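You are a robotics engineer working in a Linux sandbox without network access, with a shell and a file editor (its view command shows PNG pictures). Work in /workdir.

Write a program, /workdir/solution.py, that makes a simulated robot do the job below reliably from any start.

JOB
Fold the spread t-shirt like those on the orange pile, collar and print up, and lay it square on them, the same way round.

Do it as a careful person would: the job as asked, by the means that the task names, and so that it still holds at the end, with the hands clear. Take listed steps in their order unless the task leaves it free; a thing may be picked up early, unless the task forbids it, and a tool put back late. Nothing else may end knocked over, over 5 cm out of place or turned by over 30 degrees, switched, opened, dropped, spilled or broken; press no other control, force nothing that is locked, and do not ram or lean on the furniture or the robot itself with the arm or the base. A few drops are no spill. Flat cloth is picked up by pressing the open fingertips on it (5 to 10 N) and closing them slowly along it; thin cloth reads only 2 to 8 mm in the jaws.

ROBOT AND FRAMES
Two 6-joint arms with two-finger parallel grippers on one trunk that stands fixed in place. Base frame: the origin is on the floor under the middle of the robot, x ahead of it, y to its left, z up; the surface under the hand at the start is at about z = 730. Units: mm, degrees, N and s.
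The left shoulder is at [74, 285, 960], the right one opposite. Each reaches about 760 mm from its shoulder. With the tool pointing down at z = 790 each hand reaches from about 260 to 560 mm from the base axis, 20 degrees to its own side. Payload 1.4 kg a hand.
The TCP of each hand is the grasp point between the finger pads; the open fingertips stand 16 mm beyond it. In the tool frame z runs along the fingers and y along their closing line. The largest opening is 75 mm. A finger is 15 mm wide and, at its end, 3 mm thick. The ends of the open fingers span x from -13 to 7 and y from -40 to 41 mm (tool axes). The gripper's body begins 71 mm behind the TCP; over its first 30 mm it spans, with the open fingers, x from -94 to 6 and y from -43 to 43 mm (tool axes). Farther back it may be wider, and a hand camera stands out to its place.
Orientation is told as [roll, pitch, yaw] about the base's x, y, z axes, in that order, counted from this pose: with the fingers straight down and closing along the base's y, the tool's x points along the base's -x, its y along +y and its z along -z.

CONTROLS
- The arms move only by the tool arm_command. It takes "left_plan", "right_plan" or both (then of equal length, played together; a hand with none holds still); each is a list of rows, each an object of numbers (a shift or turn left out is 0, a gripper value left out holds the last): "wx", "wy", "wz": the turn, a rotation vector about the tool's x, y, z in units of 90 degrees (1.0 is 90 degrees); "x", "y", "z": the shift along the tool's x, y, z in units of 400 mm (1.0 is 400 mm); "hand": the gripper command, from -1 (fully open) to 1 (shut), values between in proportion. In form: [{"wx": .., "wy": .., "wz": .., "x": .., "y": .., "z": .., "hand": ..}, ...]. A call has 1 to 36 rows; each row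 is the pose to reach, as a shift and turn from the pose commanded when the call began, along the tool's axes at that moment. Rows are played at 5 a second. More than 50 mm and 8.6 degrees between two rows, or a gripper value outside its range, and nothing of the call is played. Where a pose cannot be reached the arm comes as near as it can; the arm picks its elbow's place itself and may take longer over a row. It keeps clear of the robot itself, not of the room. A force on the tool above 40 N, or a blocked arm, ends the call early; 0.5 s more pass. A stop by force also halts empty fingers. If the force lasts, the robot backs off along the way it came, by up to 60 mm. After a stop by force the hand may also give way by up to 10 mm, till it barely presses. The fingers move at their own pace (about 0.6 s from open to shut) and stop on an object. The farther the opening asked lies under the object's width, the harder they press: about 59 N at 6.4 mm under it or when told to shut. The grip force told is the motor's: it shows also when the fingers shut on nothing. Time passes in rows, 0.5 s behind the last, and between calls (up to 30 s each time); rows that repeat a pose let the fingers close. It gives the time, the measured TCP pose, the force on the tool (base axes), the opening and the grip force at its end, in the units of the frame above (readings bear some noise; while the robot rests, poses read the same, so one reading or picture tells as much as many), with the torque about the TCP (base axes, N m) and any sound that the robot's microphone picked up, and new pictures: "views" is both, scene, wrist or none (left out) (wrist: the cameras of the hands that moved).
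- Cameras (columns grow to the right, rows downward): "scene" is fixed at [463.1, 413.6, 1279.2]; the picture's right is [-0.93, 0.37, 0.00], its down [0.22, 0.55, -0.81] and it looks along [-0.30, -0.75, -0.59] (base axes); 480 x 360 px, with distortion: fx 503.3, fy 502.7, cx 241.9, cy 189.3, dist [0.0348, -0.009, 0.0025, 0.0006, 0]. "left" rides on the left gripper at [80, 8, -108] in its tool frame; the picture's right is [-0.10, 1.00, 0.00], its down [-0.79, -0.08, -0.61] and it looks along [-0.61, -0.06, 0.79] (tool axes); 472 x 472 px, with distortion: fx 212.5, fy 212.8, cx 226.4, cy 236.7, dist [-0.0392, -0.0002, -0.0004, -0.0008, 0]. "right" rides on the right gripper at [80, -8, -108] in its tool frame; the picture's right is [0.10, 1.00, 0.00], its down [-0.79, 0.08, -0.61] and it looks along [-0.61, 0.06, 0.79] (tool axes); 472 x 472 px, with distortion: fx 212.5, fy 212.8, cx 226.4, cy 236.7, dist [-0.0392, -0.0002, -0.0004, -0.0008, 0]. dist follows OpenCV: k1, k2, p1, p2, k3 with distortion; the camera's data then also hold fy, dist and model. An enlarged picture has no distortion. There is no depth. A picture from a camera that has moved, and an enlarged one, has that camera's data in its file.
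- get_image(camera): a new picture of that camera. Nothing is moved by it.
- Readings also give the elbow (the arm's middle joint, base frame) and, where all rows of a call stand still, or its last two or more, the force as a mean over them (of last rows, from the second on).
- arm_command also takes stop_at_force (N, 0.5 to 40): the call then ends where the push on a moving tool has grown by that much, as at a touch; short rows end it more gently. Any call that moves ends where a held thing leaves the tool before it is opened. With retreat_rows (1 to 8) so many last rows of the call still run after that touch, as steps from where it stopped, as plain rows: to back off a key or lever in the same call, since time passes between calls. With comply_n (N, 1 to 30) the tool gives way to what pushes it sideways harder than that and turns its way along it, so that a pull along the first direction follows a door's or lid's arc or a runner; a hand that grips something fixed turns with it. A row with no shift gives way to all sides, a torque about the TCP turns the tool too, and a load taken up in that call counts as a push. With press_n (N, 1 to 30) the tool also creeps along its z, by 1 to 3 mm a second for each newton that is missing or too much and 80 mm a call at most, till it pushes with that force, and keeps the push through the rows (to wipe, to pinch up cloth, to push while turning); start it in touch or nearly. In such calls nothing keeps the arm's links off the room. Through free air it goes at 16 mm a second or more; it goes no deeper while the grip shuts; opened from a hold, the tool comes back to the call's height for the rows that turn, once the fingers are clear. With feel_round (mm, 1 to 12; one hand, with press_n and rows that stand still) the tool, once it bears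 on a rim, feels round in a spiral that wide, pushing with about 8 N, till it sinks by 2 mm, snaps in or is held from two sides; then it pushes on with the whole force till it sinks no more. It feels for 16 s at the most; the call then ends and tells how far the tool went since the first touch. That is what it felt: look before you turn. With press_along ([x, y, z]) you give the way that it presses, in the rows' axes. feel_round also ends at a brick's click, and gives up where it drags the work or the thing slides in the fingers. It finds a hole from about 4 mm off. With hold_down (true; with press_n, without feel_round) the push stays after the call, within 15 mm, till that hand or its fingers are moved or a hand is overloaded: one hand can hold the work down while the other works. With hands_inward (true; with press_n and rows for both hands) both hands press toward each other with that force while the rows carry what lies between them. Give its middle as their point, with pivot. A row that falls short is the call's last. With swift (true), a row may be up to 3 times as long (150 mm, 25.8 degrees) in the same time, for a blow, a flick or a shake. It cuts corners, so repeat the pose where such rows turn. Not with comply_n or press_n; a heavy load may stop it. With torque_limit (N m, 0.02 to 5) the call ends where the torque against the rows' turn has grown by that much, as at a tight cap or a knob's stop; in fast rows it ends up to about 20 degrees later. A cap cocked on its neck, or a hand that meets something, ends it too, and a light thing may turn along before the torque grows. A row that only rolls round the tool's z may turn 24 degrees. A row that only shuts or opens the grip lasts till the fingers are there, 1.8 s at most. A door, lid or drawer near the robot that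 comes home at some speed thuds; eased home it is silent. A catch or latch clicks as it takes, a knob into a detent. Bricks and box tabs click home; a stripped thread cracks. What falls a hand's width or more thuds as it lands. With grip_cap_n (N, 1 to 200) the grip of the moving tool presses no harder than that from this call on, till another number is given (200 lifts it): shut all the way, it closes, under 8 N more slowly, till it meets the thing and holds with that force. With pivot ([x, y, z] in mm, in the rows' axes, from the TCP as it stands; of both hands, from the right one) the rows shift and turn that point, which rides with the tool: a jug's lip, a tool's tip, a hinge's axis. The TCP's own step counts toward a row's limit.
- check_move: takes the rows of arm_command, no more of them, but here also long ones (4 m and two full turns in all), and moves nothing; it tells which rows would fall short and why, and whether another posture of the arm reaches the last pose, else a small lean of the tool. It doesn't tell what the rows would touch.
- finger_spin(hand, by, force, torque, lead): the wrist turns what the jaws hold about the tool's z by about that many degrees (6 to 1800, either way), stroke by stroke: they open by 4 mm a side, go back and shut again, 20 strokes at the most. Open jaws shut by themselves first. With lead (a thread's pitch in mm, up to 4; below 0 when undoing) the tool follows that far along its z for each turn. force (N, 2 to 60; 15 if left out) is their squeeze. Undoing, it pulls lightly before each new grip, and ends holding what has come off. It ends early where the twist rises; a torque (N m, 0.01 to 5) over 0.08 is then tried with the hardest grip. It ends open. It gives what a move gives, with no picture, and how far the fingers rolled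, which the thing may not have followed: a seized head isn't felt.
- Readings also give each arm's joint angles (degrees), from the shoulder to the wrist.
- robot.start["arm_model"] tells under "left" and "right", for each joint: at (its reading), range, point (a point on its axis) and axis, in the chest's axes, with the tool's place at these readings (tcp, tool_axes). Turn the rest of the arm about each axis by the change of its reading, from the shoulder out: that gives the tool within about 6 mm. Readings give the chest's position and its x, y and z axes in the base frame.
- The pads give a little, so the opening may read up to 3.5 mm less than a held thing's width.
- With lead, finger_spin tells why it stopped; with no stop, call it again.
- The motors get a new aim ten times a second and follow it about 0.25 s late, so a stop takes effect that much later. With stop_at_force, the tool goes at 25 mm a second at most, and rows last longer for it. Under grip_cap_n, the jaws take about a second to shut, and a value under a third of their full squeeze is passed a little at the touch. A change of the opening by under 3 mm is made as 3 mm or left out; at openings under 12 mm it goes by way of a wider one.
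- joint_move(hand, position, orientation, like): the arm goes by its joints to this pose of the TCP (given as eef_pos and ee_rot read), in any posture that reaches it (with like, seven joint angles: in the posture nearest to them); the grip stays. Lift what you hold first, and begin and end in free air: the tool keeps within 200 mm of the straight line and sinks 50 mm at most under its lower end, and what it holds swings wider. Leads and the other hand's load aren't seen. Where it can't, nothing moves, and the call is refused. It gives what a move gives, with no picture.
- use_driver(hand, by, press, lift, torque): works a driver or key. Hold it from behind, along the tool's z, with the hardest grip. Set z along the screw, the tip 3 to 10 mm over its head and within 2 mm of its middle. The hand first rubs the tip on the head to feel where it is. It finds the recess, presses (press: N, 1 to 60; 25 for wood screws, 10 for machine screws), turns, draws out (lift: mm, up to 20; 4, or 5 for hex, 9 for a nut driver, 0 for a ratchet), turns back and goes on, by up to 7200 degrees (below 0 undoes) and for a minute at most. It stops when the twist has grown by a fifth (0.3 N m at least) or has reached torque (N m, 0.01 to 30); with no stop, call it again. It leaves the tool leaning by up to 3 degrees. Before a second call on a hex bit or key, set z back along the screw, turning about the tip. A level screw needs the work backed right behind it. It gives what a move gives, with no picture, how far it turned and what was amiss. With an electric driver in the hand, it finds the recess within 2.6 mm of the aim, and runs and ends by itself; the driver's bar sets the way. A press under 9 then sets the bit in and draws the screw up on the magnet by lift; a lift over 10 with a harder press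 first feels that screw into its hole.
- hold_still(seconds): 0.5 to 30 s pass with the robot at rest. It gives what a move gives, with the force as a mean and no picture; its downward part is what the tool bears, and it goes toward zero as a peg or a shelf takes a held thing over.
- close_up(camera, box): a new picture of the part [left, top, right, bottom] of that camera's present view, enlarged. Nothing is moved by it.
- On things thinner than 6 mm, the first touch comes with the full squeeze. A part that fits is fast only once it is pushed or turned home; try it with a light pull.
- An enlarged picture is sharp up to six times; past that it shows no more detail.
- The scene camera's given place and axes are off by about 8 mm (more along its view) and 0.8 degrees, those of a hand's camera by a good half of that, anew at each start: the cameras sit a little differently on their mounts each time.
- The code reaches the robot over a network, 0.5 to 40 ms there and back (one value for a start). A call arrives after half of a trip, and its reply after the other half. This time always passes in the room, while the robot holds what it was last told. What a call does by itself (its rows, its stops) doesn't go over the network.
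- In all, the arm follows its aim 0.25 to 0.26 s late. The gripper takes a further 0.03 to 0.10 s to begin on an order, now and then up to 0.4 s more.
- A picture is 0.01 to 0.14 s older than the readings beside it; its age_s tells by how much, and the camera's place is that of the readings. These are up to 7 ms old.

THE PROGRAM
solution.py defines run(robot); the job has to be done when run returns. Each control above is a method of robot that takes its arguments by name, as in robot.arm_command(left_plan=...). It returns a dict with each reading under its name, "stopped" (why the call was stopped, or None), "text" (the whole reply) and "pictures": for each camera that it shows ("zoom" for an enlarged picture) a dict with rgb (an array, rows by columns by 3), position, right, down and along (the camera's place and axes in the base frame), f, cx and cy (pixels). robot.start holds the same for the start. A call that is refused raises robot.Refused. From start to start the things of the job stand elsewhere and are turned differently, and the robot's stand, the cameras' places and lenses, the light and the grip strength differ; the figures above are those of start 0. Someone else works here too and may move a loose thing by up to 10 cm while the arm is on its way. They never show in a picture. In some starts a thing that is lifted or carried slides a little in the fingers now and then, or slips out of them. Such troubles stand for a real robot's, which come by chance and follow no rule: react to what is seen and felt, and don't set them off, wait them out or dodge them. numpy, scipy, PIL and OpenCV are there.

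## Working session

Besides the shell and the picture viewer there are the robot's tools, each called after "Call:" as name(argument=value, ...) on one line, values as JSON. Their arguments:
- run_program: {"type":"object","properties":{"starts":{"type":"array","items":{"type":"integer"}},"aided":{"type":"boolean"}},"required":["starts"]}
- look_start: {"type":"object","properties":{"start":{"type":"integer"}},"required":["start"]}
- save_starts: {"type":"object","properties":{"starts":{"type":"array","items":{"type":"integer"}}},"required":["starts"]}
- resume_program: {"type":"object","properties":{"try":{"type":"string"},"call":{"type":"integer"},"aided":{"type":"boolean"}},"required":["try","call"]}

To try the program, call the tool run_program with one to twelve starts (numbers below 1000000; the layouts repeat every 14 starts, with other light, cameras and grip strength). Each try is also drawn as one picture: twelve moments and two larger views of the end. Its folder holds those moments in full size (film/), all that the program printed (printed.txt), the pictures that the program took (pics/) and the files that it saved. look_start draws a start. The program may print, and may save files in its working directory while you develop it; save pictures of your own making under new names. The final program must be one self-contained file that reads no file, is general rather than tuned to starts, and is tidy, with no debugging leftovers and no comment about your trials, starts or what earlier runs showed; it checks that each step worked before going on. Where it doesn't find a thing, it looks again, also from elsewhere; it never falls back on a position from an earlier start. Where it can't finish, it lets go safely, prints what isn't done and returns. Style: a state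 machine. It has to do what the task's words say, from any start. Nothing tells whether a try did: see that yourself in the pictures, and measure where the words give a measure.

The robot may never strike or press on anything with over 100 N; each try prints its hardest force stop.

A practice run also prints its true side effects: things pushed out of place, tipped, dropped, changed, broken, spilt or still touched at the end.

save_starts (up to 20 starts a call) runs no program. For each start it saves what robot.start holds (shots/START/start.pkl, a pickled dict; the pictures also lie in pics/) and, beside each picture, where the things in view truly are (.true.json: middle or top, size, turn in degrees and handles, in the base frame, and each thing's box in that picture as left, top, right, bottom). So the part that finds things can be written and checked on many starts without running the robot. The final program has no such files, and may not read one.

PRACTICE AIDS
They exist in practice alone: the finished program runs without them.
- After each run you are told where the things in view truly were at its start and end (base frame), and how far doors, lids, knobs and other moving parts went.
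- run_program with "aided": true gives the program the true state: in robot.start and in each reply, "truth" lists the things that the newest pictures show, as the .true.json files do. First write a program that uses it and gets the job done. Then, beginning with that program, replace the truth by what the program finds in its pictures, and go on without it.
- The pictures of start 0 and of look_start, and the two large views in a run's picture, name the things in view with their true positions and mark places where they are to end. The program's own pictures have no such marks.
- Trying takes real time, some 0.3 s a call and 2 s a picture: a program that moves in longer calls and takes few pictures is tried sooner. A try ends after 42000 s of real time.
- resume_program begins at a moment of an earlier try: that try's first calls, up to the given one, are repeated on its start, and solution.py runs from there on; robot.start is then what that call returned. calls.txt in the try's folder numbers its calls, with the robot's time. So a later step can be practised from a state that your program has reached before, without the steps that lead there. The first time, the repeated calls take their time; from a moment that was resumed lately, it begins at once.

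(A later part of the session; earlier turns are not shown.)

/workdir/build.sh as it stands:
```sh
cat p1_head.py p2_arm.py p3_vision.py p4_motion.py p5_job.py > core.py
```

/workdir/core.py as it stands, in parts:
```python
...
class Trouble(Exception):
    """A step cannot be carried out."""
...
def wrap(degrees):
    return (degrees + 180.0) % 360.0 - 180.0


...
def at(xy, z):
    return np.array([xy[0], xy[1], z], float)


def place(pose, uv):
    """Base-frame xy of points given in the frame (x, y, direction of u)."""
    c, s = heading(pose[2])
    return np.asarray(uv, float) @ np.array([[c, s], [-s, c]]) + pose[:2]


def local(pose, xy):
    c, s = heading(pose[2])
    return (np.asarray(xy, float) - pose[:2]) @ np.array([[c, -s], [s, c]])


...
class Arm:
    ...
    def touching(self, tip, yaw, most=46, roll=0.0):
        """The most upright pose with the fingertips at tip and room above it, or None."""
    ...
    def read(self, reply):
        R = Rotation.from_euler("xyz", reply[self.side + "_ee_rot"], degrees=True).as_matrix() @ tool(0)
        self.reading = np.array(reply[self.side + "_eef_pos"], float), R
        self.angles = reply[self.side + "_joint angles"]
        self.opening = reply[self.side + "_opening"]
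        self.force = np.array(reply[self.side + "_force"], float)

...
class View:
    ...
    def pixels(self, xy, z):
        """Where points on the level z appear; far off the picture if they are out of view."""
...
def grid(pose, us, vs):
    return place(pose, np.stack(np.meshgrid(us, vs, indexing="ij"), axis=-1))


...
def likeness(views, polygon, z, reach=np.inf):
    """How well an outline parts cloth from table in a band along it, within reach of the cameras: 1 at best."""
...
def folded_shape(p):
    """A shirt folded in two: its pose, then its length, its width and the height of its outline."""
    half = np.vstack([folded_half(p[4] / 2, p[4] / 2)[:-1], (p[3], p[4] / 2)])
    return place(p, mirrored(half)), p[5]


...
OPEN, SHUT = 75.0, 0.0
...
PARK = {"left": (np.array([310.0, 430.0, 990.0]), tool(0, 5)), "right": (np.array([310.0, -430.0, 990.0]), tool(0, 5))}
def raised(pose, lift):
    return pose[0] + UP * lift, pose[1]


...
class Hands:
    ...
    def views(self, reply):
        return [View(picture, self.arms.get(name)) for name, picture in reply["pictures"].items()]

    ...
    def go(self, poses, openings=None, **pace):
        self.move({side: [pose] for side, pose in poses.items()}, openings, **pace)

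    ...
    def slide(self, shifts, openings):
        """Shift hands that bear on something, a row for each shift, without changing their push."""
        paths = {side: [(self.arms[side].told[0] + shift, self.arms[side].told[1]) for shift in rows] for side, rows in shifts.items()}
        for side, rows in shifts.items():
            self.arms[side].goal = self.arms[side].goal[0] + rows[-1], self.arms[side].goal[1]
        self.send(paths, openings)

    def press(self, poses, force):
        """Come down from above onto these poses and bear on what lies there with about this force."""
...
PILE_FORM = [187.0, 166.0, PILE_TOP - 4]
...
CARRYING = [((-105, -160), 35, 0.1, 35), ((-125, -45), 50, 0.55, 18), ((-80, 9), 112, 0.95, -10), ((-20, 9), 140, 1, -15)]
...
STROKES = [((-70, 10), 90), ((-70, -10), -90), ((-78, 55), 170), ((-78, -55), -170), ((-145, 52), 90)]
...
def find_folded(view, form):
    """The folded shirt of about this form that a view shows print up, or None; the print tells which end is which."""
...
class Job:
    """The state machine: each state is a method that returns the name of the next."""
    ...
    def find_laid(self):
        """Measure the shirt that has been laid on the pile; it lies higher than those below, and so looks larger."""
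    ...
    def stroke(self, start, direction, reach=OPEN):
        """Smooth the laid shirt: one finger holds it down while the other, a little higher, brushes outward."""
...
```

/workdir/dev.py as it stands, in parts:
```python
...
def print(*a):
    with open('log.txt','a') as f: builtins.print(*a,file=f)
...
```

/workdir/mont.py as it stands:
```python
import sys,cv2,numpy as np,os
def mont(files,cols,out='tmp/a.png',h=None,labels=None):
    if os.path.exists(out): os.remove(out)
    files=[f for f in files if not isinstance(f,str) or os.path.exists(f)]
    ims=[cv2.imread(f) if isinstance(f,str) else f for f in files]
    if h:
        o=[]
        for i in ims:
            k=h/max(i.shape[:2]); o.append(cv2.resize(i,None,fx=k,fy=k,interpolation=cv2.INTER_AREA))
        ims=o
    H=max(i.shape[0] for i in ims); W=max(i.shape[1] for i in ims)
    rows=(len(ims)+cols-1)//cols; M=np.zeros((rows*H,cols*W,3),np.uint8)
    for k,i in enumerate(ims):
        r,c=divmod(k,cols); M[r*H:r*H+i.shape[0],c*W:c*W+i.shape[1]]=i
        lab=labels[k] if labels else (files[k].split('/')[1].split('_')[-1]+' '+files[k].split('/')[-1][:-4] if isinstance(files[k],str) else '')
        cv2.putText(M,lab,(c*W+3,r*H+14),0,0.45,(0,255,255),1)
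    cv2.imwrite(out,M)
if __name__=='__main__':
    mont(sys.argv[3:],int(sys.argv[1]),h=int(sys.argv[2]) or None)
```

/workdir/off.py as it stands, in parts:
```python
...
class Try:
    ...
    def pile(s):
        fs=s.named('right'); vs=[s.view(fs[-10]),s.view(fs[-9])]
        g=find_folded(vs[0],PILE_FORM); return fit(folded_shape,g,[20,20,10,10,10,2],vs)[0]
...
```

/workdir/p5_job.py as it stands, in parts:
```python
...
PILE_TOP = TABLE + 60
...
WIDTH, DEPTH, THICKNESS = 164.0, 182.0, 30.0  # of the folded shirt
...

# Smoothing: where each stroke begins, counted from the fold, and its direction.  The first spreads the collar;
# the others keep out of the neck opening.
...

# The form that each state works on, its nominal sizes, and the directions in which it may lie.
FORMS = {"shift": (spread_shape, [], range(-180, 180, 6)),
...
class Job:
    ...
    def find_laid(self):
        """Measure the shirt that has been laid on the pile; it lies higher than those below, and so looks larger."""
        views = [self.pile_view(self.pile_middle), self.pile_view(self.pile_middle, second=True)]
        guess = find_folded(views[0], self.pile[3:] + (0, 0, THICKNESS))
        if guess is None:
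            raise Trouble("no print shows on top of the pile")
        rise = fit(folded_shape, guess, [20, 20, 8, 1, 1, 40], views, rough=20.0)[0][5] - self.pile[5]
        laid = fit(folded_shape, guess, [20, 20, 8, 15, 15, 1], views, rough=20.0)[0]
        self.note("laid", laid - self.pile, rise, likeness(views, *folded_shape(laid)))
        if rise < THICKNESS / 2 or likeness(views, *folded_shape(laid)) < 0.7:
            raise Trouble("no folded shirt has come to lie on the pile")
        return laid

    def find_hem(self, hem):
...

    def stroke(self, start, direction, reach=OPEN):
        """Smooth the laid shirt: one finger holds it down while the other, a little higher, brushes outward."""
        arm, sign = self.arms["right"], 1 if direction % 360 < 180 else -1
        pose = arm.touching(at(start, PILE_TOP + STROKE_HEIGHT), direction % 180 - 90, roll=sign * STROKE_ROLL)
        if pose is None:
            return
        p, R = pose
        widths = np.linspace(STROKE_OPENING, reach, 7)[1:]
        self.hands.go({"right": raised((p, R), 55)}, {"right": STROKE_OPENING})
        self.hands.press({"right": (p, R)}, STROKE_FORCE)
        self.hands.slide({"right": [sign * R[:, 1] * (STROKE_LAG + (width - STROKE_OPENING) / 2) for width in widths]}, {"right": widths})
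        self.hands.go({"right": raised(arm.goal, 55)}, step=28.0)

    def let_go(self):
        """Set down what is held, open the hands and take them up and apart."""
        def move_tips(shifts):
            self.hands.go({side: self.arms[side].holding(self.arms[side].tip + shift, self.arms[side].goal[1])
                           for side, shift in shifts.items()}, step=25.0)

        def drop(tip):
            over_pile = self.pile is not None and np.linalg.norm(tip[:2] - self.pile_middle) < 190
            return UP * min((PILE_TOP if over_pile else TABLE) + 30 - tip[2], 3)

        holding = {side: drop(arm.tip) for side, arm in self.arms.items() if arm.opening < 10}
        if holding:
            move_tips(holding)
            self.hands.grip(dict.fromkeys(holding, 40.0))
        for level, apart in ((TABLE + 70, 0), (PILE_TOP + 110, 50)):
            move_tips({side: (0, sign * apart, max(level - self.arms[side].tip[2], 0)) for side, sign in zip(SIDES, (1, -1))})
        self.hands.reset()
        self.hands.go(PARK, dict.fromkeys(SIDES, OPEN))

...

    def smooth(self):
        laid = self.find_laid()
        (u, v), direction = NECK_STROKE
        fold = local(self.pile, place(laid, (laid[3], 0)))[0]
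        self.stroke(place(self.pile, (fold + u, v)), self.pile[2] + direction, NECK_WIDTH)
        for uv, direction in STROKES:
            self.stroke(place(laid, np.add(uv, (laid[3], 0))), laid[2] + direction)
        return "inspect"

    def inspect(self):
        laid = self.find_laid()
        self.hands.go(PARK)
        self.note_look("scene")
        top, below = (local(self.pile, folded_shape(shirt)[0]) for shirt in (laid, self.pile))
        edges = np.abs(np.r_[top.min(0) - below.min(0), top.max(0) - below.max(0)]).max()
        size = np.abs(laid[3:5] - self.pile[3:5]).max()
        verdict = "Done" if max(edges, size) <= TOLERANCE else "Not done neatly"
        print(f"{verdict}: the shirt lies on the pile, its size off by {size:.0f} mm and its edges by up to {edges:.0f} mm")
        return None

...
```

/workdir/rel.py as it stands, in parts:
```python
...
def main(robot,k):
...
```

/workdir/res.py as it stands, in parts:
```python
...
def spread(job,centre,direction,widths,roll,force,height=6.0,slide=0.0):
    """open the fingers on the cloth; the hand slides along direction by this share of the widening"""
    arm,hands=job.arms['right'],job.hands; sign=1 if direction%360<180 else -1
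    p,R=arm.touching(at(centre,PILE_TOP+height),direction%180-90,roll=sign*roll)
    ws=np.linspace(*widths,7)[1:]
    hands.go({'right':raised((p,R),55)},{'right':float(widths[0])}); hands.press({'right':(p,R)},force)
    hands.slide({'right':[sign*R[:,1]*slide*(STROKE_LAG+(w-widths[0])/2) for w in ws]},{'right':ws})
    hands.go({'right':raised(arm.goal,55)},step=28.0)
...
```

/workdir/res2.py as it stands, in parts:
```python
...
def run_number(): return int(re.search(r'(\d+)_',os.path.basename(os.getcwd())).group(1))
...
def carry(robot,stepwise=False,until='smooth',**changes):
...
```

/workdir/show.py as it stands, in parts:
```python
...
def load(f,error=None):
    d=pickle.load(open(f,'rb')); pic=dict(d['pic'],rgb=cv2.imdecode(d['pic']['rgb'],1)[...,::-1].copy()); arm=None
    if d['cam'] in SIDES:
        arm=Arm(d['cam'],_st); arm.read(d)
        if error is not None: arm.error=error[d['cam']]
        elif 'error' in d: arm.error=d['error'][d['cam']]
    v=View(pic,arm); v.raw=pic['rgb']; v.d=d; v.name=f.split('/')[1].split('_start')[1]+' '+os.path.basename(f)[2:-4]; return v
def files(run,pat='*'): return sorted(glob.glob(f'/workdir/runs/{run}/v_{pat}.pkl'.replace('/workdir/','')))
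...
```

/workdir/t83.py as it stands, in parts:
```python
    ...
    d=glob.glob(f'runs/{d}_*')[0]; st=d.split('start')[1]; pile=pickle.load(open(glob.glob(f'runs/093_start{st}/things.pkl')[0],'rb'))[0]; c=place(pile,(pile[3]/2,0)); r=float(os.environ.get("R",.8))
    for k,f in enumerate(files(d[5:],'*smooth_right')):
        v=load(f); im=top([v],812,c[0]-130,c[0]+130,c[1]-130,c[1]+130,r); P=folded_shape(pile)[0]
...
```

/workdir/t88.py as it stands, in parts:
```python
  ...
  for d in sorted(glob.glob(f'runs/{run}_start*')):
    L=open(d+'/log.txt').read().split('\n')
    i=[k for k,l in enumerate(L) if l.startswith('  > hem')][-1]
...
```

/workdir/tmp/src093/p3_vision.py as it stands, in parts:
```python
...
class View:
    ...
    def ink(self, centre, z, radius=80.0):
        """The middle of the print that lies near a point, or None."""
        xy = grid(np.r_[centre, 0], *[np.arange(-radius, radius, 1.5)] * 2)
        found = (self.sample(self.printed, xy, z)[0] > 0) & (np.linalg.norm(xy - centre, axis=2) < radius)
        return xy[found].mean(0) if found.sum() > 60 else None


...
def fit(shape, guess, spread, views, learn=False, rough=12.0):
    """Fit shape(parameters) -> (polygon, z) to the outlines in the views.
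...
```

```bash
cd /workdir && cat > solution.py <<'EOF'
import sys; sys.path.insert(0,'/workdir')
import res2
V={109:dict(CARRYING=[((-105,-160),35,0.05,35),((-125,-45),50,0.25,18),((-80,9),112,0.68,-10),((-20,9),140,1,-15)]),
   110:dict(CARRYING=[((-120,-160),30,0.1,35),((-145,0),30,0.2,35),((-130,85),35,0.45,30),((-75,88),55,0.75,18),((-40,45),90,0.95,0),((-15,12),138,1,-15)]),
   111:dict(CARRYING=[((-120,-160),30,0.1,35),((-145,-30),30,0.3,35),((-120,45),35,0.65,30),((-65,42),60,0.9,25),((-25,15),115,1,15),((5,9),140,1,0)])}
def run(robot): res2.carry(robot,**V[res2.run_number()])
EOF
cat > t89.py <<'EOF'
# last overhead picture of resumed tries in the pile's frame: t89.py DIR...
import sys,re,pickle
from show import *
ims=[];lab=[]
for d in sys.argv[1:]:
    d=glob.glob(f'runs/{d}*')[0] if 'start' not in d else 'runs/'+d
    start=d.split('start')[1]; job=pickle.loads(pickle.load(open(glob.glob(f'runs/107_start{start}/state_*_lay.pkl')[0],'rb'))[2]); g=job.pile
    F=files(d[5:],'*smooth_right') if d.startswith('runs/107') else files(d[5:],'*_right')
    T=[l for l in open(d+'/log.txt') if ' T mid' in l][-1]
    for f in (F[-2],F[-1]):
        v=load(f); r=.75; us,vs=np.arange(-25,215,r),np.arange(-120,120,r); px=v.pixels(grid(g[:3],us,vs),812)
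        im=cv2.remap(v.raw,px[...,0],px[...,1],cv2.INTER_CUBIC)[...,::-1].copy()
        P=local(g[:3],folded_shape(g)[0]); cv2.polylines(im,[np.c_[(P[:,1]+120)/r,(P[:,0]+25)/r].astype(np.int32)],True,(0,255,0),1)
        ims.append(im); t=[t for t in v.d['truth'] if 'neck' in t][0]; lab.append(d[5:].replace('_start',' ')+' top %d neck %d'%(t['top_z']-790,t['neck'][2]-790))
mont(ims,4,labels=lab)
EOF
```

```text
(no output)
```

Call:
resume_program(try="107_start205", call=114, aided=true)

```text
start 205: the program ran to its end; ended at 170 s after 34 calls; force stops 0; side effects: none; picture: runs/109_start205/film.png
truly, at the start (base frame, mm): orange t-shirt middle [432.0, -45.0, 732.0], its own corners (two of the hem, then the upper outer ends) [[616.0, -221.0, 732.0], [655.0, 78.0, 733.0], [362.0, 197.0, 733.0], [302.0, -260.0, 733.0]], the middle of its top edge [254.0, -21.0, 732.0], 100% lying open; folded orange t-shirt middle [312.0, -471.0, 781.0], turned -90.0 degrees; folded orange t-shirt middle [318.0, -473.0, 760.0], turned -89.0 degrees; folded orange t-shirt middle [312.0, -468.0, 740.0], turned -91.0 degrees
truly, at the end (base frame, mm): orange t-shirt middle [302.0, -465.0, 804.0], its own corners (two of the hem, then the upper outer ends) [[390.0, -449.0, 799.0], [395.0, -493.0, 798.0], [322.0, -426.0, 816.0], [316.0, -447.0, 799.0]], the middle of its top edge [387.0, -476.0, 805.0], 27% lying open; folded orange t-shirt middle [312.0, -471.0, 781.0], turned -90.0 degrees; folded orange t-shirt middle [318.0, -473.0, 760.0], turned -89.0 degrees; folded orange t-shirt middle [312.0, -468.0, 740.0], turned -91.0 degrees
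end smooth t=170 real=166
```

Call:
resume_program(try="107_start205", call=114, aided=true)

```text
start 205: the program ran to its end; ended at 171 s after 34 calls; force stops 0; side effects: none; picture: runs/110_start205/film.png
truly, at the start (base frame, mm): orange t-shirt middle [432.0, -45.0, 732.0], its own corners (two of the hem, then the upper outer ends) [[616.0, -221.0, 732.0], [655.0, 78.0, 733.0], [362.0, 197.0, 733.0], [302.0, -260.0, 733.0]], the middle of its top edge [254.0, -21.0, 732.0], 100% lying open; folded orange t-shirt middle [312.0, -471.0, 781.0], turned -90.0 degrees; folded orange t-shirt middle [318.0, -473.0, 760.0], turned -89.0 degrees; folded orange t-shirt middle [312.0, -468.0, 740.0], turned -91.0 degrees
truly, at the end (base frame, mm): orange t-shirt middle [300.0, -469.0, 804.0], its own corners (two of the hem, then the upper outer ends) [[388.0, -456.0, 800.0], [393.0, -499.0, 798.0], [315.0, -428.0, 816.0], [316.0, -452.0, 800.0]], the middle of its top edge [388.0, -472.0, 817.0], 27% lying open; folded orange t-shirt middle [312.0, -471.0, 781.0], turned -90.0 degrees; folded orange t-shirt middle [318.0, -473.0, 760.0], turned -89.0 degrees; folded orange t-shirt middle [312.0, -468.0, 740.0], turned -91.0 degrees
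end smooth t=171 real=182
```

Call:
resume_program(try="107_start205", call=114, aided=true)

```text
start 205: the program ran to its end; ended at 170 s after 34 calls; force stops 0; side effects: none; picture: runs/111_start205/film.png
truly, at the start (base frame, mm): orange t-shirt middle [432.0, -45.0, 732.0], its own corners (two of the hem, then the upper outer ends) [[616.0, -221.0, 732.0], [655.0, 78.0, 733.0], [362.0, 197.0, 733.0], [302.0, -260.0, 733.0]], the middle of its top edge [254.0, -21.0, 732.0], 100% lying open; folded orange t-shirt middle [312.0, -471.0, 781.0], turned -90.0 degrees; folded orange t-shirt middle [318.0, -473.0, 760.0], turned -89.0 degrees; folded orange t-shirt middle [312.0, -468.0, 740.0], turned -91.0 degrees
truly, at the end (base frame, mm): orange t-shirt middle [300.0, -468.0, 804.0], its own corners (two of the hem, then the upper outer ends) [[388.0, -453.0, 800.0], [393.0, -498.0, 798.0], [315.0, -428.0, 816.0], [316.0, -450.0, 799.0]], the middle of its top edge [389.0, -471.0, 807.0], 27% lying open; folded orange t-shirt middle [312.0, -471.0, 781.0], turned -90.0 degrees; folded orange t-shirt middle [318.0, -473.0, 760.0], turned -89.0 degrees; folded orange t-shirt middle [312.0, -468.0, 740.0], turned -91.0 degrees
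end smooth t=170 real=183
```

```bash
cd /workdir; for r in 109 110 111; do sed -n '/> bite/,$p' runs/${r}_start205/log.txt | grep -E "T mid|laid|TROUBLE" | cut -c1-150; done; python t89.py 107_start205 108 109 110 111
```

```text
      T mid [ 433 -471  797] top 889 neck [ 476 -469  736] hem [ 468 -449  479 -496] slv [ 444 -426  426 -455]
      T mid [ 301 -466  804] top 832 neck [ 385 -478  804] hem [ 390 -449  395 -493] slv [ 320 -428  316 -447]
  > laid [-7.  15.8  2.7 -5.2  6.2 30.3] 32.55 1.0
      T mid [ 433 -484  796] top 887 neck [ 489 -490  737] hem [ 483 -469  484 -519] slv [ 448 -442  435 -470]
      T mid [ 300 -469  804] top 831 neck [ 387 -475  819] hem [ 389 -456  393 -498] slv [ 314 -429  316 -452]
      T mid [ 300 -469  804] top 830 neck [ 388 -472  817] hem [ 389 -456  393 -499] slv [ 315 -428  316 -452]
  > laid [-5.5 12.3  1.8 -3.3  7.6 30.1] 34.16 1.0
      T mid [ 419 -482  801] top 893 neck [ 475 -485  737] hem [ 467 -466  471 -514] slv [ 438 -440  423 -467]
      T mid [ 299 -468  804] top 831 neck [ 387 -472  806] hem [ 388 -453  393 -498] slv [ 313 -428  316 -450]
  > laid [-5.5 12.7  1.9 -3.8  8.4 30.2] 35.4 1.0
```

View /workdir/tmp/a.png

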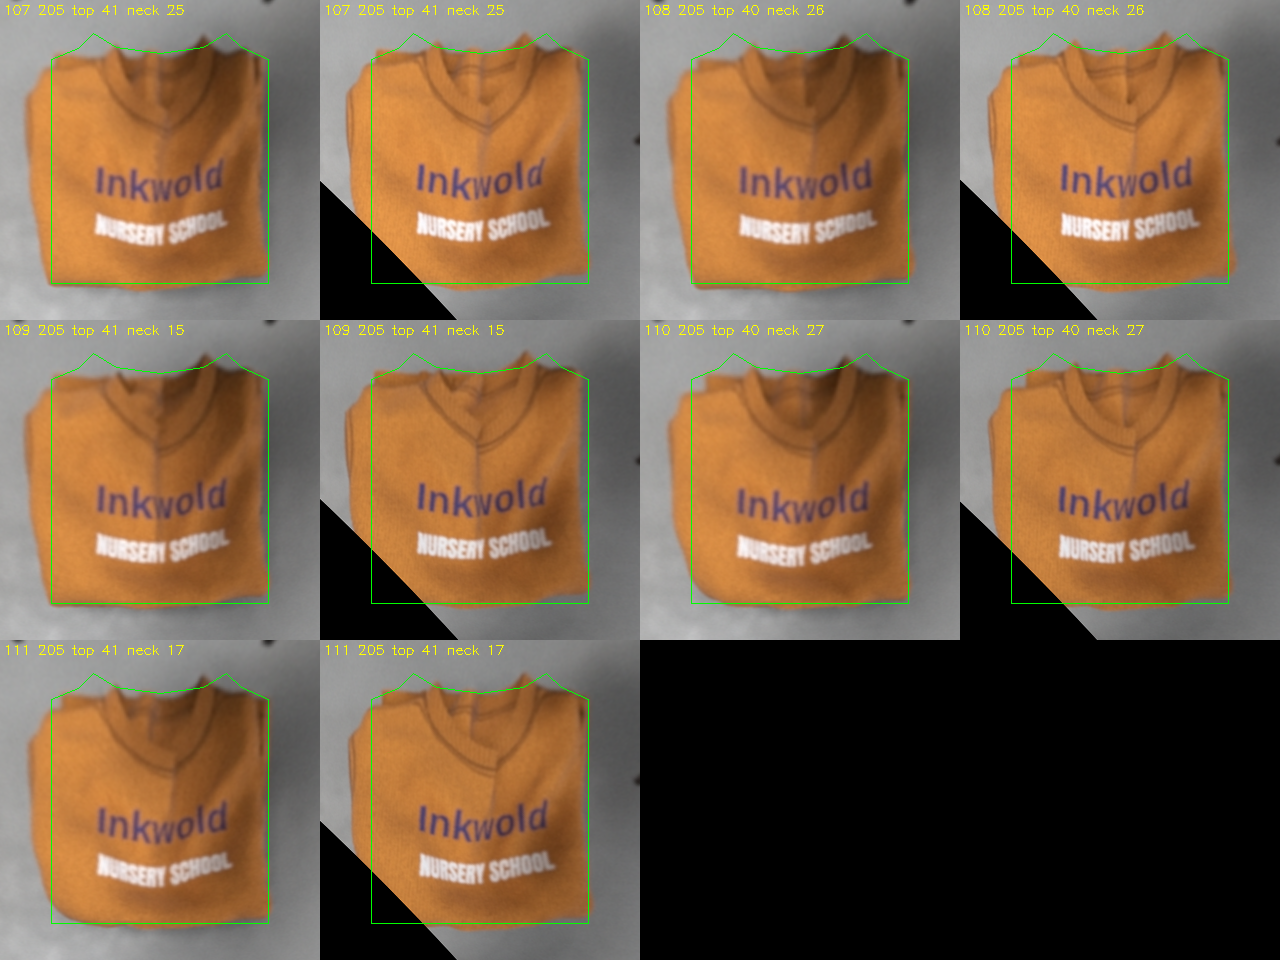

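```bash
cd /workdir && cat >> res2.py <<'EOF'
def smooth(robot,items,regular=False):
    import res
    W.log('variant',items); old=Job.smooth
    def new(job):
        for (u,v),d,*rest in items: res.spread(job,place(job.pile,(u,v)),job.pile[2]+d,*rest)
        if regular:
            laid=job.find_laid()
            for uv,direction in STROKES: job.stroke(place(laid,np.add(uv,(laid[3],0))),laid[2]+direction)
        job.find_laid(); return 'inspect'
    Job.smooth=new; W.main(robot,until='inspect')
EOF
cat > solution.py <<'EOF'
import sys; sys.path.insert(0,'/workdir')
import res2
V={112:[((30,3),90,(50,75),8,5,6.0,1.0)],
   113:[((28,3),90,(24,70),0,5,6.0,0.0)],
   114:[((28,-8),90,(15,62),8,5,6.0,1.0)],
   115:[((32,0),90,(40,75),4,5,6.0,0.5)]}
def run(robot): res2.smooth(robot,V[res2.run_number()])
EOF
```

```text
(no output)
```

Call:
resume_program(try="107_start205", call=143, aided=true)

```text
start 205: the program ran to its end; ended at 178 s after 13 calls; force stops 0; side effects: none; picture: runs/112_start205/film.png
truly, at the start (base frame, mm): orange t-shirt middle [432.0, -45.0, 732.0], its own corners (two of the hem, then the upper outer ends) [[616.0, -221.0, 732.0], [655.0, 78.0, 733.0], [362.0, 197.0, 733.0], [302.0, -260.0, 733.0]], the middle of its top edge [254.0, -21.0, 732.0], 100% lying open; folded orange t-shirt middle [312.0, -471.0, 781.0], turned -90.0 degrees; folded orange t-shirt middle [318.0, -473.0, 760.0], turned -89.0 degrees; folded orange t-shirt middle [312.0, -468.0, 740.0], turned -91.0 degrees
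truly, at the end (base frame, mm): orange t-shirt middle [302.0, -466.0, 803.0], its own corners (two of the hem, then the upper outer ends) [[389.0, -450.0, 800.0], [395.0, -494.0, 799.0], [323.0, -426.0, 816.0], [315.0, -447.0, 799.0]], the middle of its top edge [389.0, -471.0, 811.0], 27% lying open; folded orange t-shirt middle [312.0, -471.0, 781.0], turned -90.0 degrees; folded orange t-shirt middle [318.0, -473.0, 760.0], turned -89.0 degrees; folded orange t-shirt middle [312.0, -468.0, 740.0], turned -91.0 degrees
end inspect t=178 real=95
```

Call:
resume_program(try="107_start205", call=143, aided=true)

```text
start 205: the program ran to its end; ended at 176 s after 10 calls; force stops 0; side effects: none; picture: runs/113_start205/film.png
truly, at the start (base frame, mm): orange t-shirt middle [432.0, -45.0, 732.0], its own corners (two of the hem, then the upper outer ends) [[616.0, -221.0, 732.0], [655.0, 78.0, 733.0], [362.0, 197.0, 733.0], [302.0, -260.0, 733.0]], the middle of its top edge [254.0, -21.0, 732.0], 100% lying open; folded orange t-shirt middle [312.0, -471.0, 781.0], turned -90.0 degrees; folded orange t-shirt middle [318.0, -473.0, 760.0], turned -89.0 degrees; folded orange t-shirt middle [312.0, -468.0, 740.0], turned -91.0 degrees
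truly, at the end (base frame, mm): orange t-shirt middle [302.0, -468.0, 803.0], its own corners (two of the hem, then the upper outer ends) [[389.0, -439.0, 799.0], [394.0, -506.0, 799.0], [329.0, -433.0, 818.0], [316.0, -447.0, 799.0]], the middle of its top edge [389.0, -472.0, 800.0], 28% lying open; folded orange t-shirt middle [312.0, -471.0, 781.0], turned -90.0 degrees; folded orange t-shirt middle [318.0, -473.0, 760.0], turned -89.0 degrees; folded orange t-shirt middle [312.0, -468.0, 740.0], turned -91.0 degrees
end inspect t=176 real=57
```

Call:
resume_program(try="107_start205", call=143, aided=true)

```text
start 205: the program ran to its end; ended at 177 s after 10 calls; force stops 0; side effects: none; picture: runs/114_start205/film.png
truly, at the start (base frame, mm): orange t-shirt middle [432.0, -45.0, 732.0], its own corners (two of the hem, then the upper outer ends) [[616.0, -221.0, 732.0], [655.0, 78.0, 733.0], [362.0, 197.0, 733.0], [302.0, -260.0, 733.0]], the middle of its top edge [254.0, -21.0, 732.0], 100% lying open; folded orange t-shirt middle [312.0, -471.0, 781.0], turned -90.0 degrees; folded orange t-shirt middle [318.0, -473.0, 760.0], turned -89.0 degrees; folded orange t-shirt middle [312.0, -468.0, 740.0], turned -91.0 degrees
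truly, at the end (base frame, mm): orange t-shirt middle [302.0, -466.0, 803.0], its own corners (two of the hem, then the upper outer ends) [[389.0, -448.0, 800.0], [396.0, -495.0, 799.0], [323.0, -425.0, 816.0], [316.0, -447.0, 799.0]], the middle of its top edge [385.0, -477.0, 799.0], 27% lying open; folded orange t-shirt middle [312.0, -471.0, 781.0], turned -90.0 degrees; folded orange t-shirt middle [318.0, -473.0, 760.0], turned -89.0 degrees; folded orange t-shirt middle [312.0, -468.0, 740.0], turned -91.0 degrees
end inspect t=177 real=66
```

Call:
resume_program(try="107_start205", call=143, aided=true)

```text
start 205: the program ran to its end; ended at 176 s after 10 calls; force stops 0; side effects: none; picture: runs/115_start205/film.png
truly, at the start (base frame, mm): orange t-shirt middle [432.0, -45.0, 732.0], its own corners (two of the hem, then the upper outer ends) [[616.0, -221.0, 732.0], [655.0, 78.0, 733.0], [362.0, 197.0, 733.0], [302.0, -260.0, 733.0]], the middle of its top edge [254.0, -21.0, 732.0], 100% lying open; folded orange t-shirt middle [312.0, -471.0, 781.0], turned -90.0 degrees; folded orange t-shirt middle [318.0, -473.0, 760.0], turned -89.0 degrees; folded orange t-shirt middle [312.0, -468.0, 740.0], turned -91.0 degrees
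truly, at the end (base frame, mm): orange t-shirt middle [301.0, -466.0, 803.0], its own corners (two of the hem, then the upper outer ends) [[389.0, -448.0, 800.0], [395.0, -499.0, 799.0], [323.0, -426.0, 817.0], [315.0, -447.0, 799.0]], the middle of its top edge [386.0, -474.0, 802.0], 27% lying open; folded orange t-shirt middle [312.0, -471.0, 781.0], turned -90.0 degrees; folded orange t-shirt middle [318.0, -473.0, 760.0], turned -89.0 degrees; folded orange t-shirt middle [312.0, -468.0, 740.0], turned -91.0 degrees
end inspect t=176 real=57
```

```bash
cd /workdir; for r in 112 113 114 115; do cat runs/${r}_start205/log.txt | cut -c1-150; done; python t89.py 107_start205 112 113 114 115
```

```text
variant [((30, 3), 90, (50, 75), 8, 5, 6.0, 1.0)]
      T mid [ 301 -465  804] top 831 neck [ 388 -474  815] hem [ 389 -449  395 -494] slv [ 321 -426  315 -447]
resumed 163.2 163.2 smooth
== smooth after call 0
  #1 t166.6 r2 r tip[378,-464,849] err[1,4,-2] told[-2,-5,0] F[-4,2,0] op 50.4/0 
  #2 t167.5 r4 r tip[374,-467,820] err[-2,1,-1] told[-1,-2,-8] F[1,1,2] op 50.4/0 
  #3 t168.2 r10 r tip[376,-468,808] err[0,1,0] told[-4,-1,-9] F[0,0,1] op 50.4/0 
      T mid [ 301 -465  803] top 831 neck [ 386 -467  811] hem [ 388 -450  395 -494] slv [ 322 -426  315 -447]
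  #4 t169.4 r25 r tip[377,-469,804] err[0,0,8] told[-10,3,-22] F[0,0,9] op 50.4/0 
      T mid [ 302 -466  803] top 831 neck [ 386 -466  808] hem [ 389 -450  395 -494] slv [ 324 -426  316 -447]
  #5 t170.1 r35 r tip[377,-469,804] err[0,0,8] told[-7,1,-18] F[0,-1,11] op 50.4/0 
  #6 t170.8 r44 r tip[377,-470,804] err[0,-1,8] told[-4,-1,-13] F[0,0,9] op 50.4/0 
  #7 t171.6 r54 r tip[377,-469,805] err[0,0,9] told[-2,-3,-10] F[1,0,8] op 50.4/0 
  #8 t173.3 r78 r tip[376,-481,807] err[-1,4,9] told[0,-8,-10] F[-3,4,4] op 74.6/0 
  #9 t174.3 r90 r tip[381,-487,852] err[4,-2,-2] told[-2,-2,12] F[0,0,-1] op 74.4/0 
      T mid [ 302 -466  803] top 831 neck [ 389 -471  811] hem [ 389 -450  395 -494] slv [ 323 -426  315 -447]
  #10 t175.8 r92 r tip[322,-458,997] err[-1,2,1] told[-1,-1,7] F[-1,1,-1] op 74.4/0 
  #12 t178.2 r94 r tip[337,-494,926] err[1,0,0] told[2,-1,-7] F[-1,1,0] op 74.4/0 
  > laid [-7.1 14.9  2.1 -5.8  5.6 30.4] 32.39 1.0
variant [((28, 3), 90, (24, 70), 0, 5, 6.0, 0.0)]
      T mid [ 301 -465  804] top 831 neck [ 388 -474  815] hem [ 389 -449  395 -494] slv [ 321 -426  315 -447]
resumed 163.2 163.2 smooth
== smooth after call 0
  #1 t166.6 r1 r tip[380,-465,850] err[1,4,-1] told[-2,-5,-2] F[-4,2,0] op 24.5/0 
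  #2 t167.5 r3 r tip[376,-467,820] err[-2,1,-1] told[-1,-2,-9] F[1,1,2] op 24.5/0 
  #3 t168.2 r9 r tip[378,-468,808] err[0,1,0] told[-3,-1,-10] F[0,0,0] op 24.5/0 
      T mid [ 301 -465  803] top 831 neck [ 387 -469  811] hem [ 389 -449  395 -494] slv [ 321 -426  315 -447]
  #4 t169.2 r16 r tip[380,-469,799] err[1,0,3] told[-10,3,-18] F[0,0,6] op 24.5/0 
      T mid [ 301 -465  803] top 831 neck [ 386 -466  800] hem [ 389 -450  395 -494] slv [ 323 -426  315 -447]
  #5 t170.9 r37 r tip[378,-469,799] err[0,0,3] told[-8,2,-18] F[0,0,10] op 69.4/0 
      T mid [ 302 -468  803] top 831 neck [ 383 -470  796] hem [ 388 -434  392 -506] slv [ 331 -433  316 -447]
  #6 t172.1 r48 r tip[383,-471,851] err[4,-2,0] told[-2,-1,10] F[-1,-1,0] op 70.1/0 
      T mid [ 302 -468  803] top 830 neck [ 389 -472  800] hem [ 389 -439  394 -506] slv [ 329 -433  316 -447]
  #7 t173.6 r54 r tip[323,-460,997] err[1,-1,1] told[-4,-2,8] F[1,0,-2] op 74.9/0 
  #9 t176.0 r56 r tip[337,-497,927] err[2,-2,0] told[-1,0,-8] F[0,0,1] op 74.9/0 
  > laid [-7.9  8.   0.2 -6.6 11.5 30.3] 33.57 1.0
variant [((28, -8), 90, (15, 62), 8, 5, 6.0, 1.0)]
      T mid [ 301 -465  804] top 831 neck [ 388 -474  815] hem [ 389 -449  395 -494] slv [ 321 -426  315 -447]
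resumed 163.2 163.2 smooth
== smooth after call 0
  #1 t166.7 r1 r tip[378,-455,849] err[0,3,-2] told[-1,-4,-1] F[-5,1,0] op 15.6/0 
  #2 t167.6 r3 r tip[376,-457,820] err[-3,1,-1] told[-1,-1,-8] F[1,1,2] op 15.6/0 
  #3 t168.3 r9 r tip[377,-458,807] err[-1,0,-1] told[-2,0,-8] F[0,0,1] op 15.6/0 
      T mid [ 301 -465  803] top 831 neck [ 385 -472  805] hem [ 389 -449  395 -494] slv [ 322 -426  315 -447]
  #4 t169.8 r25 r tip[379,-459,800] err[0,-1,4] told[-9,6,-19] F[0,0,7] op 15.4/0 
  #5 t171.5 r48 r tip[378,-482,804] err[-1,4,4] told[-7,0,-19] F[-3,2,8] op 61.4/0 
      T mid [ 302 -466  803] top 830 neck [ 384 -476  802] hem [ 389 -448  395 -495] slv [ 324 -425  316 -447]
  #6 t172.7 r60 r tip[384,-488,855] err[5,-3,0] told[-3,0,10] F[1,1,0] op 61.4/0 
      T mid [ 302 -466  803] top 830 neck [ 385 -477  799] hem [ 389 -448  396 -495] slv [ 323 -425  316 -447]
  #7 t174.2 r63 r tip[322,-459,997] err[0,0,1] told[-2,0,8] F[0,1,-3] op 74.4/0 
  #9 t176.6 r65 r tip[339,-496,928] err[3,-2,1] told[0,1,-8] F[0,0,1] op 74.4/0 
  > laid [-7.9 14.4  1.8 -6.5  6.4 30.4] 32.73 1.0
variant [((32, 0), 90, (40, 75), 4, 5, 6.0, 0.5)]
      T mid [ 301 -465  804] top 831 neck [ 388 -474  815] hem [ 389 -449  395 -494] slv [ 321 -426  315 -447]
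resumed 163.2 163.2 smooth
== smooth after call 0
  #1 t166.7 r2 r tip[374,-462,849] err[0,4,-2] told[-1,-5,-1] F[-5,2,0] op 39.6/0 
  #2 t167.6 r3 r tip[372,-465,820] err[-2,1,-1] told[-2,-2,-8] F[1,1,2] op 39.6/0 
  #3 t168.4 r10 r tip[374,-466,807] err[0,0,-1] told[-4,-1,-9] F[0,1,1] op 39.6/0 
      T mid [ 301 -466  803] top 831 neck [ 386 -469  812] hem [ 389 -450  395 -494] slv [ 322 -426  315 -447]
  #4 t169.4 r20 r tip[374,-466,802] err[-1,0,6] told[-9,3,-20] F[0,-1,7] op 39.6/0 
      T mid [ 302 -465  803] top 831 neck [ 386 -467  808] hem [ 388 -450  395 -494] slv [ 323 -426  315 -447]
  #5 t171.1 r41 r tip[374,-479,804] err[-1,-2,7] told[-8,4,-21] F[-2,1,10] op 74.4/0 
      T mid [ 302 -467  803] top 831 neck [ 384 -474  805] hem [ 388 -448  394 -499] slv [ 324 -427  316 -447]
  #6 t172.1 r52 r tip[380,-479,850] err[5,-2,-2] told[-2,1,11] F[1,1,0] op 74.6/0 
      T mid [ 301 -466  803] top 831 neck [ 386 -474  802] hem [ 389 -448  395 -499] slv [ 323 -426  315 -447]
  #7 t173.6 r54 r tip[323,-460,997] err[1,0,1] told[-2,1,8] F[0,1,-3] op 74.6/0 
  #9 t176.0 r55 r tip[339,-496,927] err[3,-2,1] told[0,1,-8] F[0,1,2] op 74.6/0 
  > laid [-7.8 13.   1.3 -6.2  7.5 30.5] 33.4 1.0
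```

View /workdir/tmp/a.png

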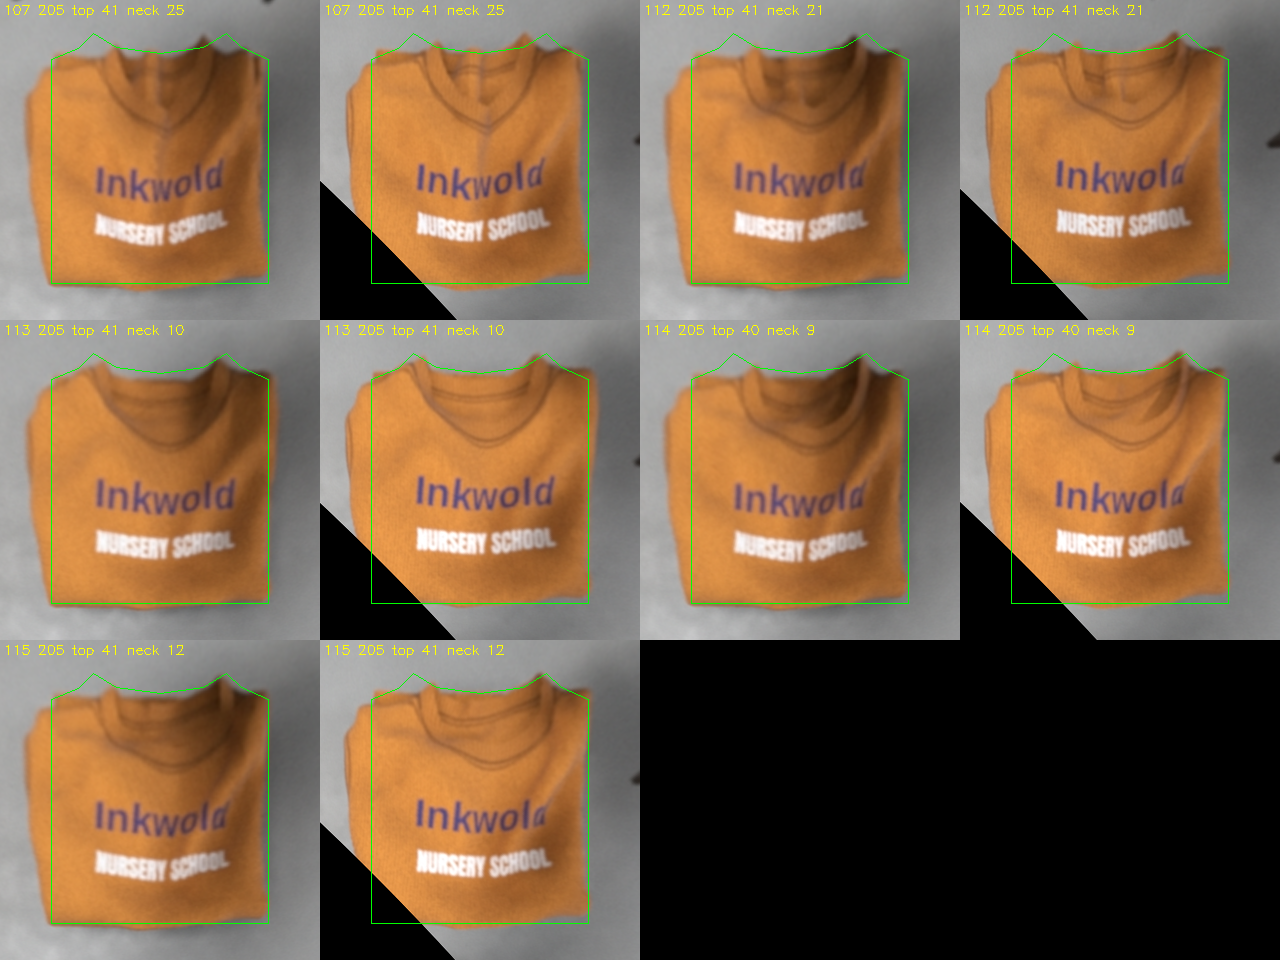

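```bash
cd /workdir && grep -n "def ink" -A22 p3_vision.py && cat > t90.py <<'EOF'
import sys,pickle,re
from show import *
from t69 import views
for run in sys.argv[1:]:
  for d in sorted(glob.glob(f'runs/{run}_start*')):
    p=load(files(d[5:],'*carry_right')[0]); g=find_folded(p,PILE_FORM); g=fit(folded_shape,g,[20,20,10,10,10,1],[p])[0]
    m=place(g,(93,0)); V=[load(f) for f in files(d[5:],'*smooth_right')[:2]]
    t=[t for t in V[0].d['truth'] if 'neck' in t][0]; tp=max([t for t in p.d['truth'] if 'neck' not in t],key=lambda t:t['centre'][2])
    off=np.array(tp['centre'][:2])-m
    print(d[5:],'pile ink',local(g,p.ink(m,786)),'laid ink',*[local(g,v.ink(m,816)) for v in V],'neck',local(g,np.array(t['neck'][:2])-off),'neck-ink',local(g,np.array(t['neck'][:2])-off)-local(g,V[0].ink(m,816)))
EOF
python t90.py 107; grep -h "smooth after" runs/107_start*/log.txt | tr '\n' ' '
```

```text
139:    def ink(self, centre, z, radius=80.0):
140-        """The middle of the print that lies near a point, or None."""
141-        xy = grid(np.r_[centre, 0], *[np.arange(-radius, radius, 1.5)] * 2)
142-        found = (self.sample(self.printed, xy, z)[0] > 0) & (np.linalg.norm(xy - centre, axis=2) < radius)
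143-        return xy[found].mean(0) if found.sum() > 60 else None
144-
145-
146-def depth_in(polygon, points):
147-    """How far inside a polygon each point lies; negative outside."""
148-    outline = polygon.astype(np.float32)
149-    return np.array([cv2.pointPolygonTest(outline, (float(x), float(y)), True) for x, y in points])
150-
151-
152-def grid(pose, us, vs):
153-    return place(pose, np.stack(np.meshgrid(us, vs, indexing="ij"), axis=-1))
154-
155-
156-def nearest_on(polygon, points):
157-    """For each point: the nearest side, the place along it, that side's normal and the distance."""
158-    sides = np.roll(polygon, -1, 0) - polygon
159-    share = np.clip(((points[:, None] - polygon) * sides).sum(2) / ((sides ** 2).sum(1) + 1e-9), 0, 1)
160-    away = points[:, None] - polygon - share[..., None] * sides
161-    side = (away ** 2).sum(2).argmin(1)
107_start196 pile ink [128.   1.] laid ink [122.   8.] [118.   5.] neck [ 1. 25.] neck-ink [-121.   17.]
107_start197 pile ink [126.   0.] laid ink [143.   3.] [141.   3.] neck [30. 10.] neck-ink [-113.    7.]
107_start198 pile ink [127.  -0.] laid ink [130.   7.] [129.   7.] neck [15. 10.] neck-ink [-115.    3.]
107_start199 pile ink [128.   1.] laid ink [133.   7.] [131.   8.] neck [12. 16.] neck-ink [-121.    9.]
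107_start200 pile ink [128.   1.] laid ink [129.  -4.] [129.  -3.] neck [9. 3.] neck-ink [-120.    7.]
107_start201 pile ink [127.  -0.] laid ink [128.   5.] [127.   5.] neck [9. 4.] neck-ink [-119.   -1.]
107_start202 pile ink [128.   0.] laid ink [137.   4.] [135.   5.] neck [16.  5.] neck-ink [-121.    1.]
107_start203 pile ink [126.  -0.] laid ink [133.  12.] [129.  11.] neck [17.  8.] neck-ink [-116.   -4.]
107_start204 pile ink [128.   0.] laid ink [138.   8.] [136.   8.] neck [25. 20.] neck-ink [-113.   12.]
107_start205 pile ink [128.   2.] laid ink [134.  -1.] [131.  -0.] neck [17.  4.] neck-ink [-117.    5.]
107_start206 pile ink [127.   1.] laid ink [135.   4.] [132.   7.] neck [20.  6.] neck-ink [-115.    2.]
107_start207 pile ink [126.  -1.] laid ink [136.   8.] [129.   7.] neck [24. 13.] neck-ink [-112.    5.]
== smooth after call 153 == smooth after call 143 == smooth after call 144 == smooth after call 148 == smooth after call 168 == smooth after call 145 == smooth after call 153 == smooth after call 143 == smooth after call 154 == smooth after call 143 == smooth after call 145 == smooth after call 159 
```

```bash
cd /workdir && python - <<'EOF'
import re
s=open('p5_job.py').read()
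old=s[s.index("# Smoothing: where each stroke"):s.index("# The form that each state")]
new='''# Smoothing: the back of the neck, counted from the print, and the openings between which the fingers spread it.
NECK, NECK_OPENINGS = (-104, 4), (24.0, 68.0)
# Where each stroke begins, counted from the fold, and its direction.
STROKES = [((-70, 10), 90), ((-70, -10), -90), ((-78, 55), 170), ((-78, -55), -170), ((-145, 52), 90)]
STROKE_OPENINGS, STROKE_HEIGHT, STROKE_FORCE, STROKE_ROLL, STROKE_LAG = (15.0, OPEN), 6.0, 5.0, 8.0, 4.0

'''
s=s.replace(old,new)
old=s[s.index("    def stroke(self"):s.index("    def let_go(self")]
new='''    def stroke(self, start, direction, openings, anchored):
        """Open the fingers on the laid shirt; if anchored, one holds it down while the other, a little higher, brushes outward."""
        arm, sign = self.arms["right"], anchored * (1 if direction % 360 < 180 else -1)
        pose = arm.touching(at(start, PILE_TOP + STROKE_HEIGHT), direction % 180 - 90, roll=sign * STROKE_ROLL)
        if pose is None:
            return
        first, *widths = np.linspace(*openings, 7)
        self.hands.go({"right": raised(pose, 55)}, {"right": first})
        self.hands.press({"right": pose}, STROKE_FORCE)
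        self.hands.slide({"right": [sign * pose[1][:, 1] * (STROKE_LAG + (width - first) / 2) for width in widths]}, {"right": widths})
        self.hands.go({"right": raised(arm.goal, 55)}, step=28.0)

'''
s=s.replace(old,new)
old=s[s.index("    def smooth(self"):s.index("        self.hands.go(PARK)\n        self.note_look")]
new='''    def smooth(self):
        laid, ink = self.find_laid()
        self.stroke(place(np.r_[ink, laid[2]], NECK), laid[2] + 90, NECK_OPENINGS, anchored=False)
        for uv, direction in STROKES:
            self.stroke(place(laid, np.add(uv, (laid[3], 0))), laid[2] + direction, STROKE_OPENINGS, anchored=True)
        return "inspect"

    def inspect(self):
        laid = self.find_laid()[0]
'''
s=s.replace(old,new)
s=s.replace('''        """Measure the shirt that has been laid on the pile; it lies higher than those below, and so looks larger."""''','''        """The shirt that has been laid on the pile, and its print; it lies higher than those below, and so looks larger."""''')
s=s.replace('''        if rise < THICKNESS / 2 or likeness(views, *folded_shape(laid)) < 0.7:
            raise Trouble("no folded shirt has come to lie on the pile")
        return laid
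''','''        ink = views[0].ink(place(laid, (laid[3] / 2, 0)), laid[5])
        if ink is None or rise < THICKNESS / 2 or likeness(views, *folded_shape(laid)) < 0.7:
            raise Trouble("no folded shirt has come to lie on the pile")
        return laid, ink
''')
open('p5_job.py','w').write(s)
EOF
sh build.sh && python mock.py q 2>&1 | tail -4; cat > solution.py <<'EOF'
import sys; sys.path.insert(0,'/workdir')
import wrap
wrap.SOURCE='107'
def run(robot): wrap.main(robot)
EOF
```

```text
Done: the shirt lies on the pile, its size off by 3 mm and its edges by up to 2 mm
12 t=227 calls 155 pics 47 survey:43 shift:163 flip:69 side:56 halve:31 carry:234 lay:506 smooth:513 inspect:532
Done: the shirt lies on the pile, its size off by 2 mm and its edges by up to 2 mm
13 t=229 calls 156 pics 47 survey:40 shift:155 flip:77 side:57 halve:33 carry:225 lay:508 smooth:512 inspect:533
```

Call:
resume_program(try="107_start204", call=154, aided=true)

```text
start 204: the program ran to its end; ended at 238 s after 47 calls; force stops 0; side effects: none; picture: runs/116_start204/film.png
truly, at the start (base frame, mm): orange t-shirt middle [467.0, -4.0, 732.0], its own corners (two of the hem, then the upper outer ends) [[635.0, -195.0, 732.0], [700.0, 99.0, 732.0], [418.0, 242.0, 733.0], [319.0, -207.0, 733.0]], the middle of its top edge [291.0, 35.0, 732.0], 100% lying open; folded orange t-shirt middle [362.0, -421.0, 781.0], turned -90.0 degrees; folded orange t-shirt middle [368.0, -423.0, 760.0], turned -89.0 degrees; folded orange t-shirt middle [362.0, -418.0, 740.0], turned -91.0 degrees
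truly, at the end (base frame, mm): orange t-shirt middle [348.0, -430.0, 802.0], its own corners (two of the hem, then the upper outer ends) [[438.0, -430.0, 800.0], [437.0, -460.0, 800.0], [394.0, -397.0, 810.0], [354.0, -431.0, 802.0]], the middle of its top edge [431.0, -445.0, 797.0], 28% lying open; folded orange t-shirt middle [362.0, -425.0, 781.0], turned -92.0 degrees; folded orange t-shirt middle [369.0, -427.0, 760.0], turned -91.0 degrees; folded orange t-shirt middle [362.0, -422.0, 740.0], turned -93.0 degrees
Done: the shirt lies on the pile, its size off by 9 mm and its edges by up to 16 mm
end None t=238 real=419
```

Call:
resume_program(try="107_start207", call=159, aided=true)

```text
start 207: the program ran to its end; ended at 249 s after 59 calls; force stops 0; side effects: none; picture: runs/117_start207/film.png
truly, at the start (base frame, mm): orange t-shirt middle [479.0, 92.0, 732.0], its own corners (two of the hem, then the upper outer ends) [[618.0, -120.0, 732.0], [723.0, 162.0, 732.0], [465.0, 344.0, 733.0], [303.0, -88.0, 733.0]], the middle of its top edge [310.0, 156.0, 732.0], 100% lying open; folded orange t-shirt middle [362.0, -371.0, 781.0], turned -90.0 degrees; folded orange t-shirt middle [368.0, -373.0, 760.0], turned -89.0 degrees; folded orange t-shirt middle [362.0, -368.0, 740.0], turned -91.0 degrees
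truly, at the end (base frame, mm): orange t-shirt middle [347.0, -376.0, 802.0], its own corners (two of the hem, then the upper outer ends) [[438.0, -364.0, 801.0], [440.0, -414.0, 799.0], [379.0, -317.0, 805.0], [346.0, -384.0, 796.0]], the middle of its top edge [433.0, -359.0, 803.0], 28% lying open; folded orange t-shirt middle [361.0, -372.0, 781.0], turned -90.0 degrees; folded orange t-shirt middle [368.0, -373.0, 760.0], turned -89.0 degrees; folded orange t-shirt middle [362.0, -368.0, 740.0], turned -91.0 degrees
Done: the shirt lies on the pile, its size off by 9 mm and its edges by up to 12 mm
end None t=249 real=1229
```

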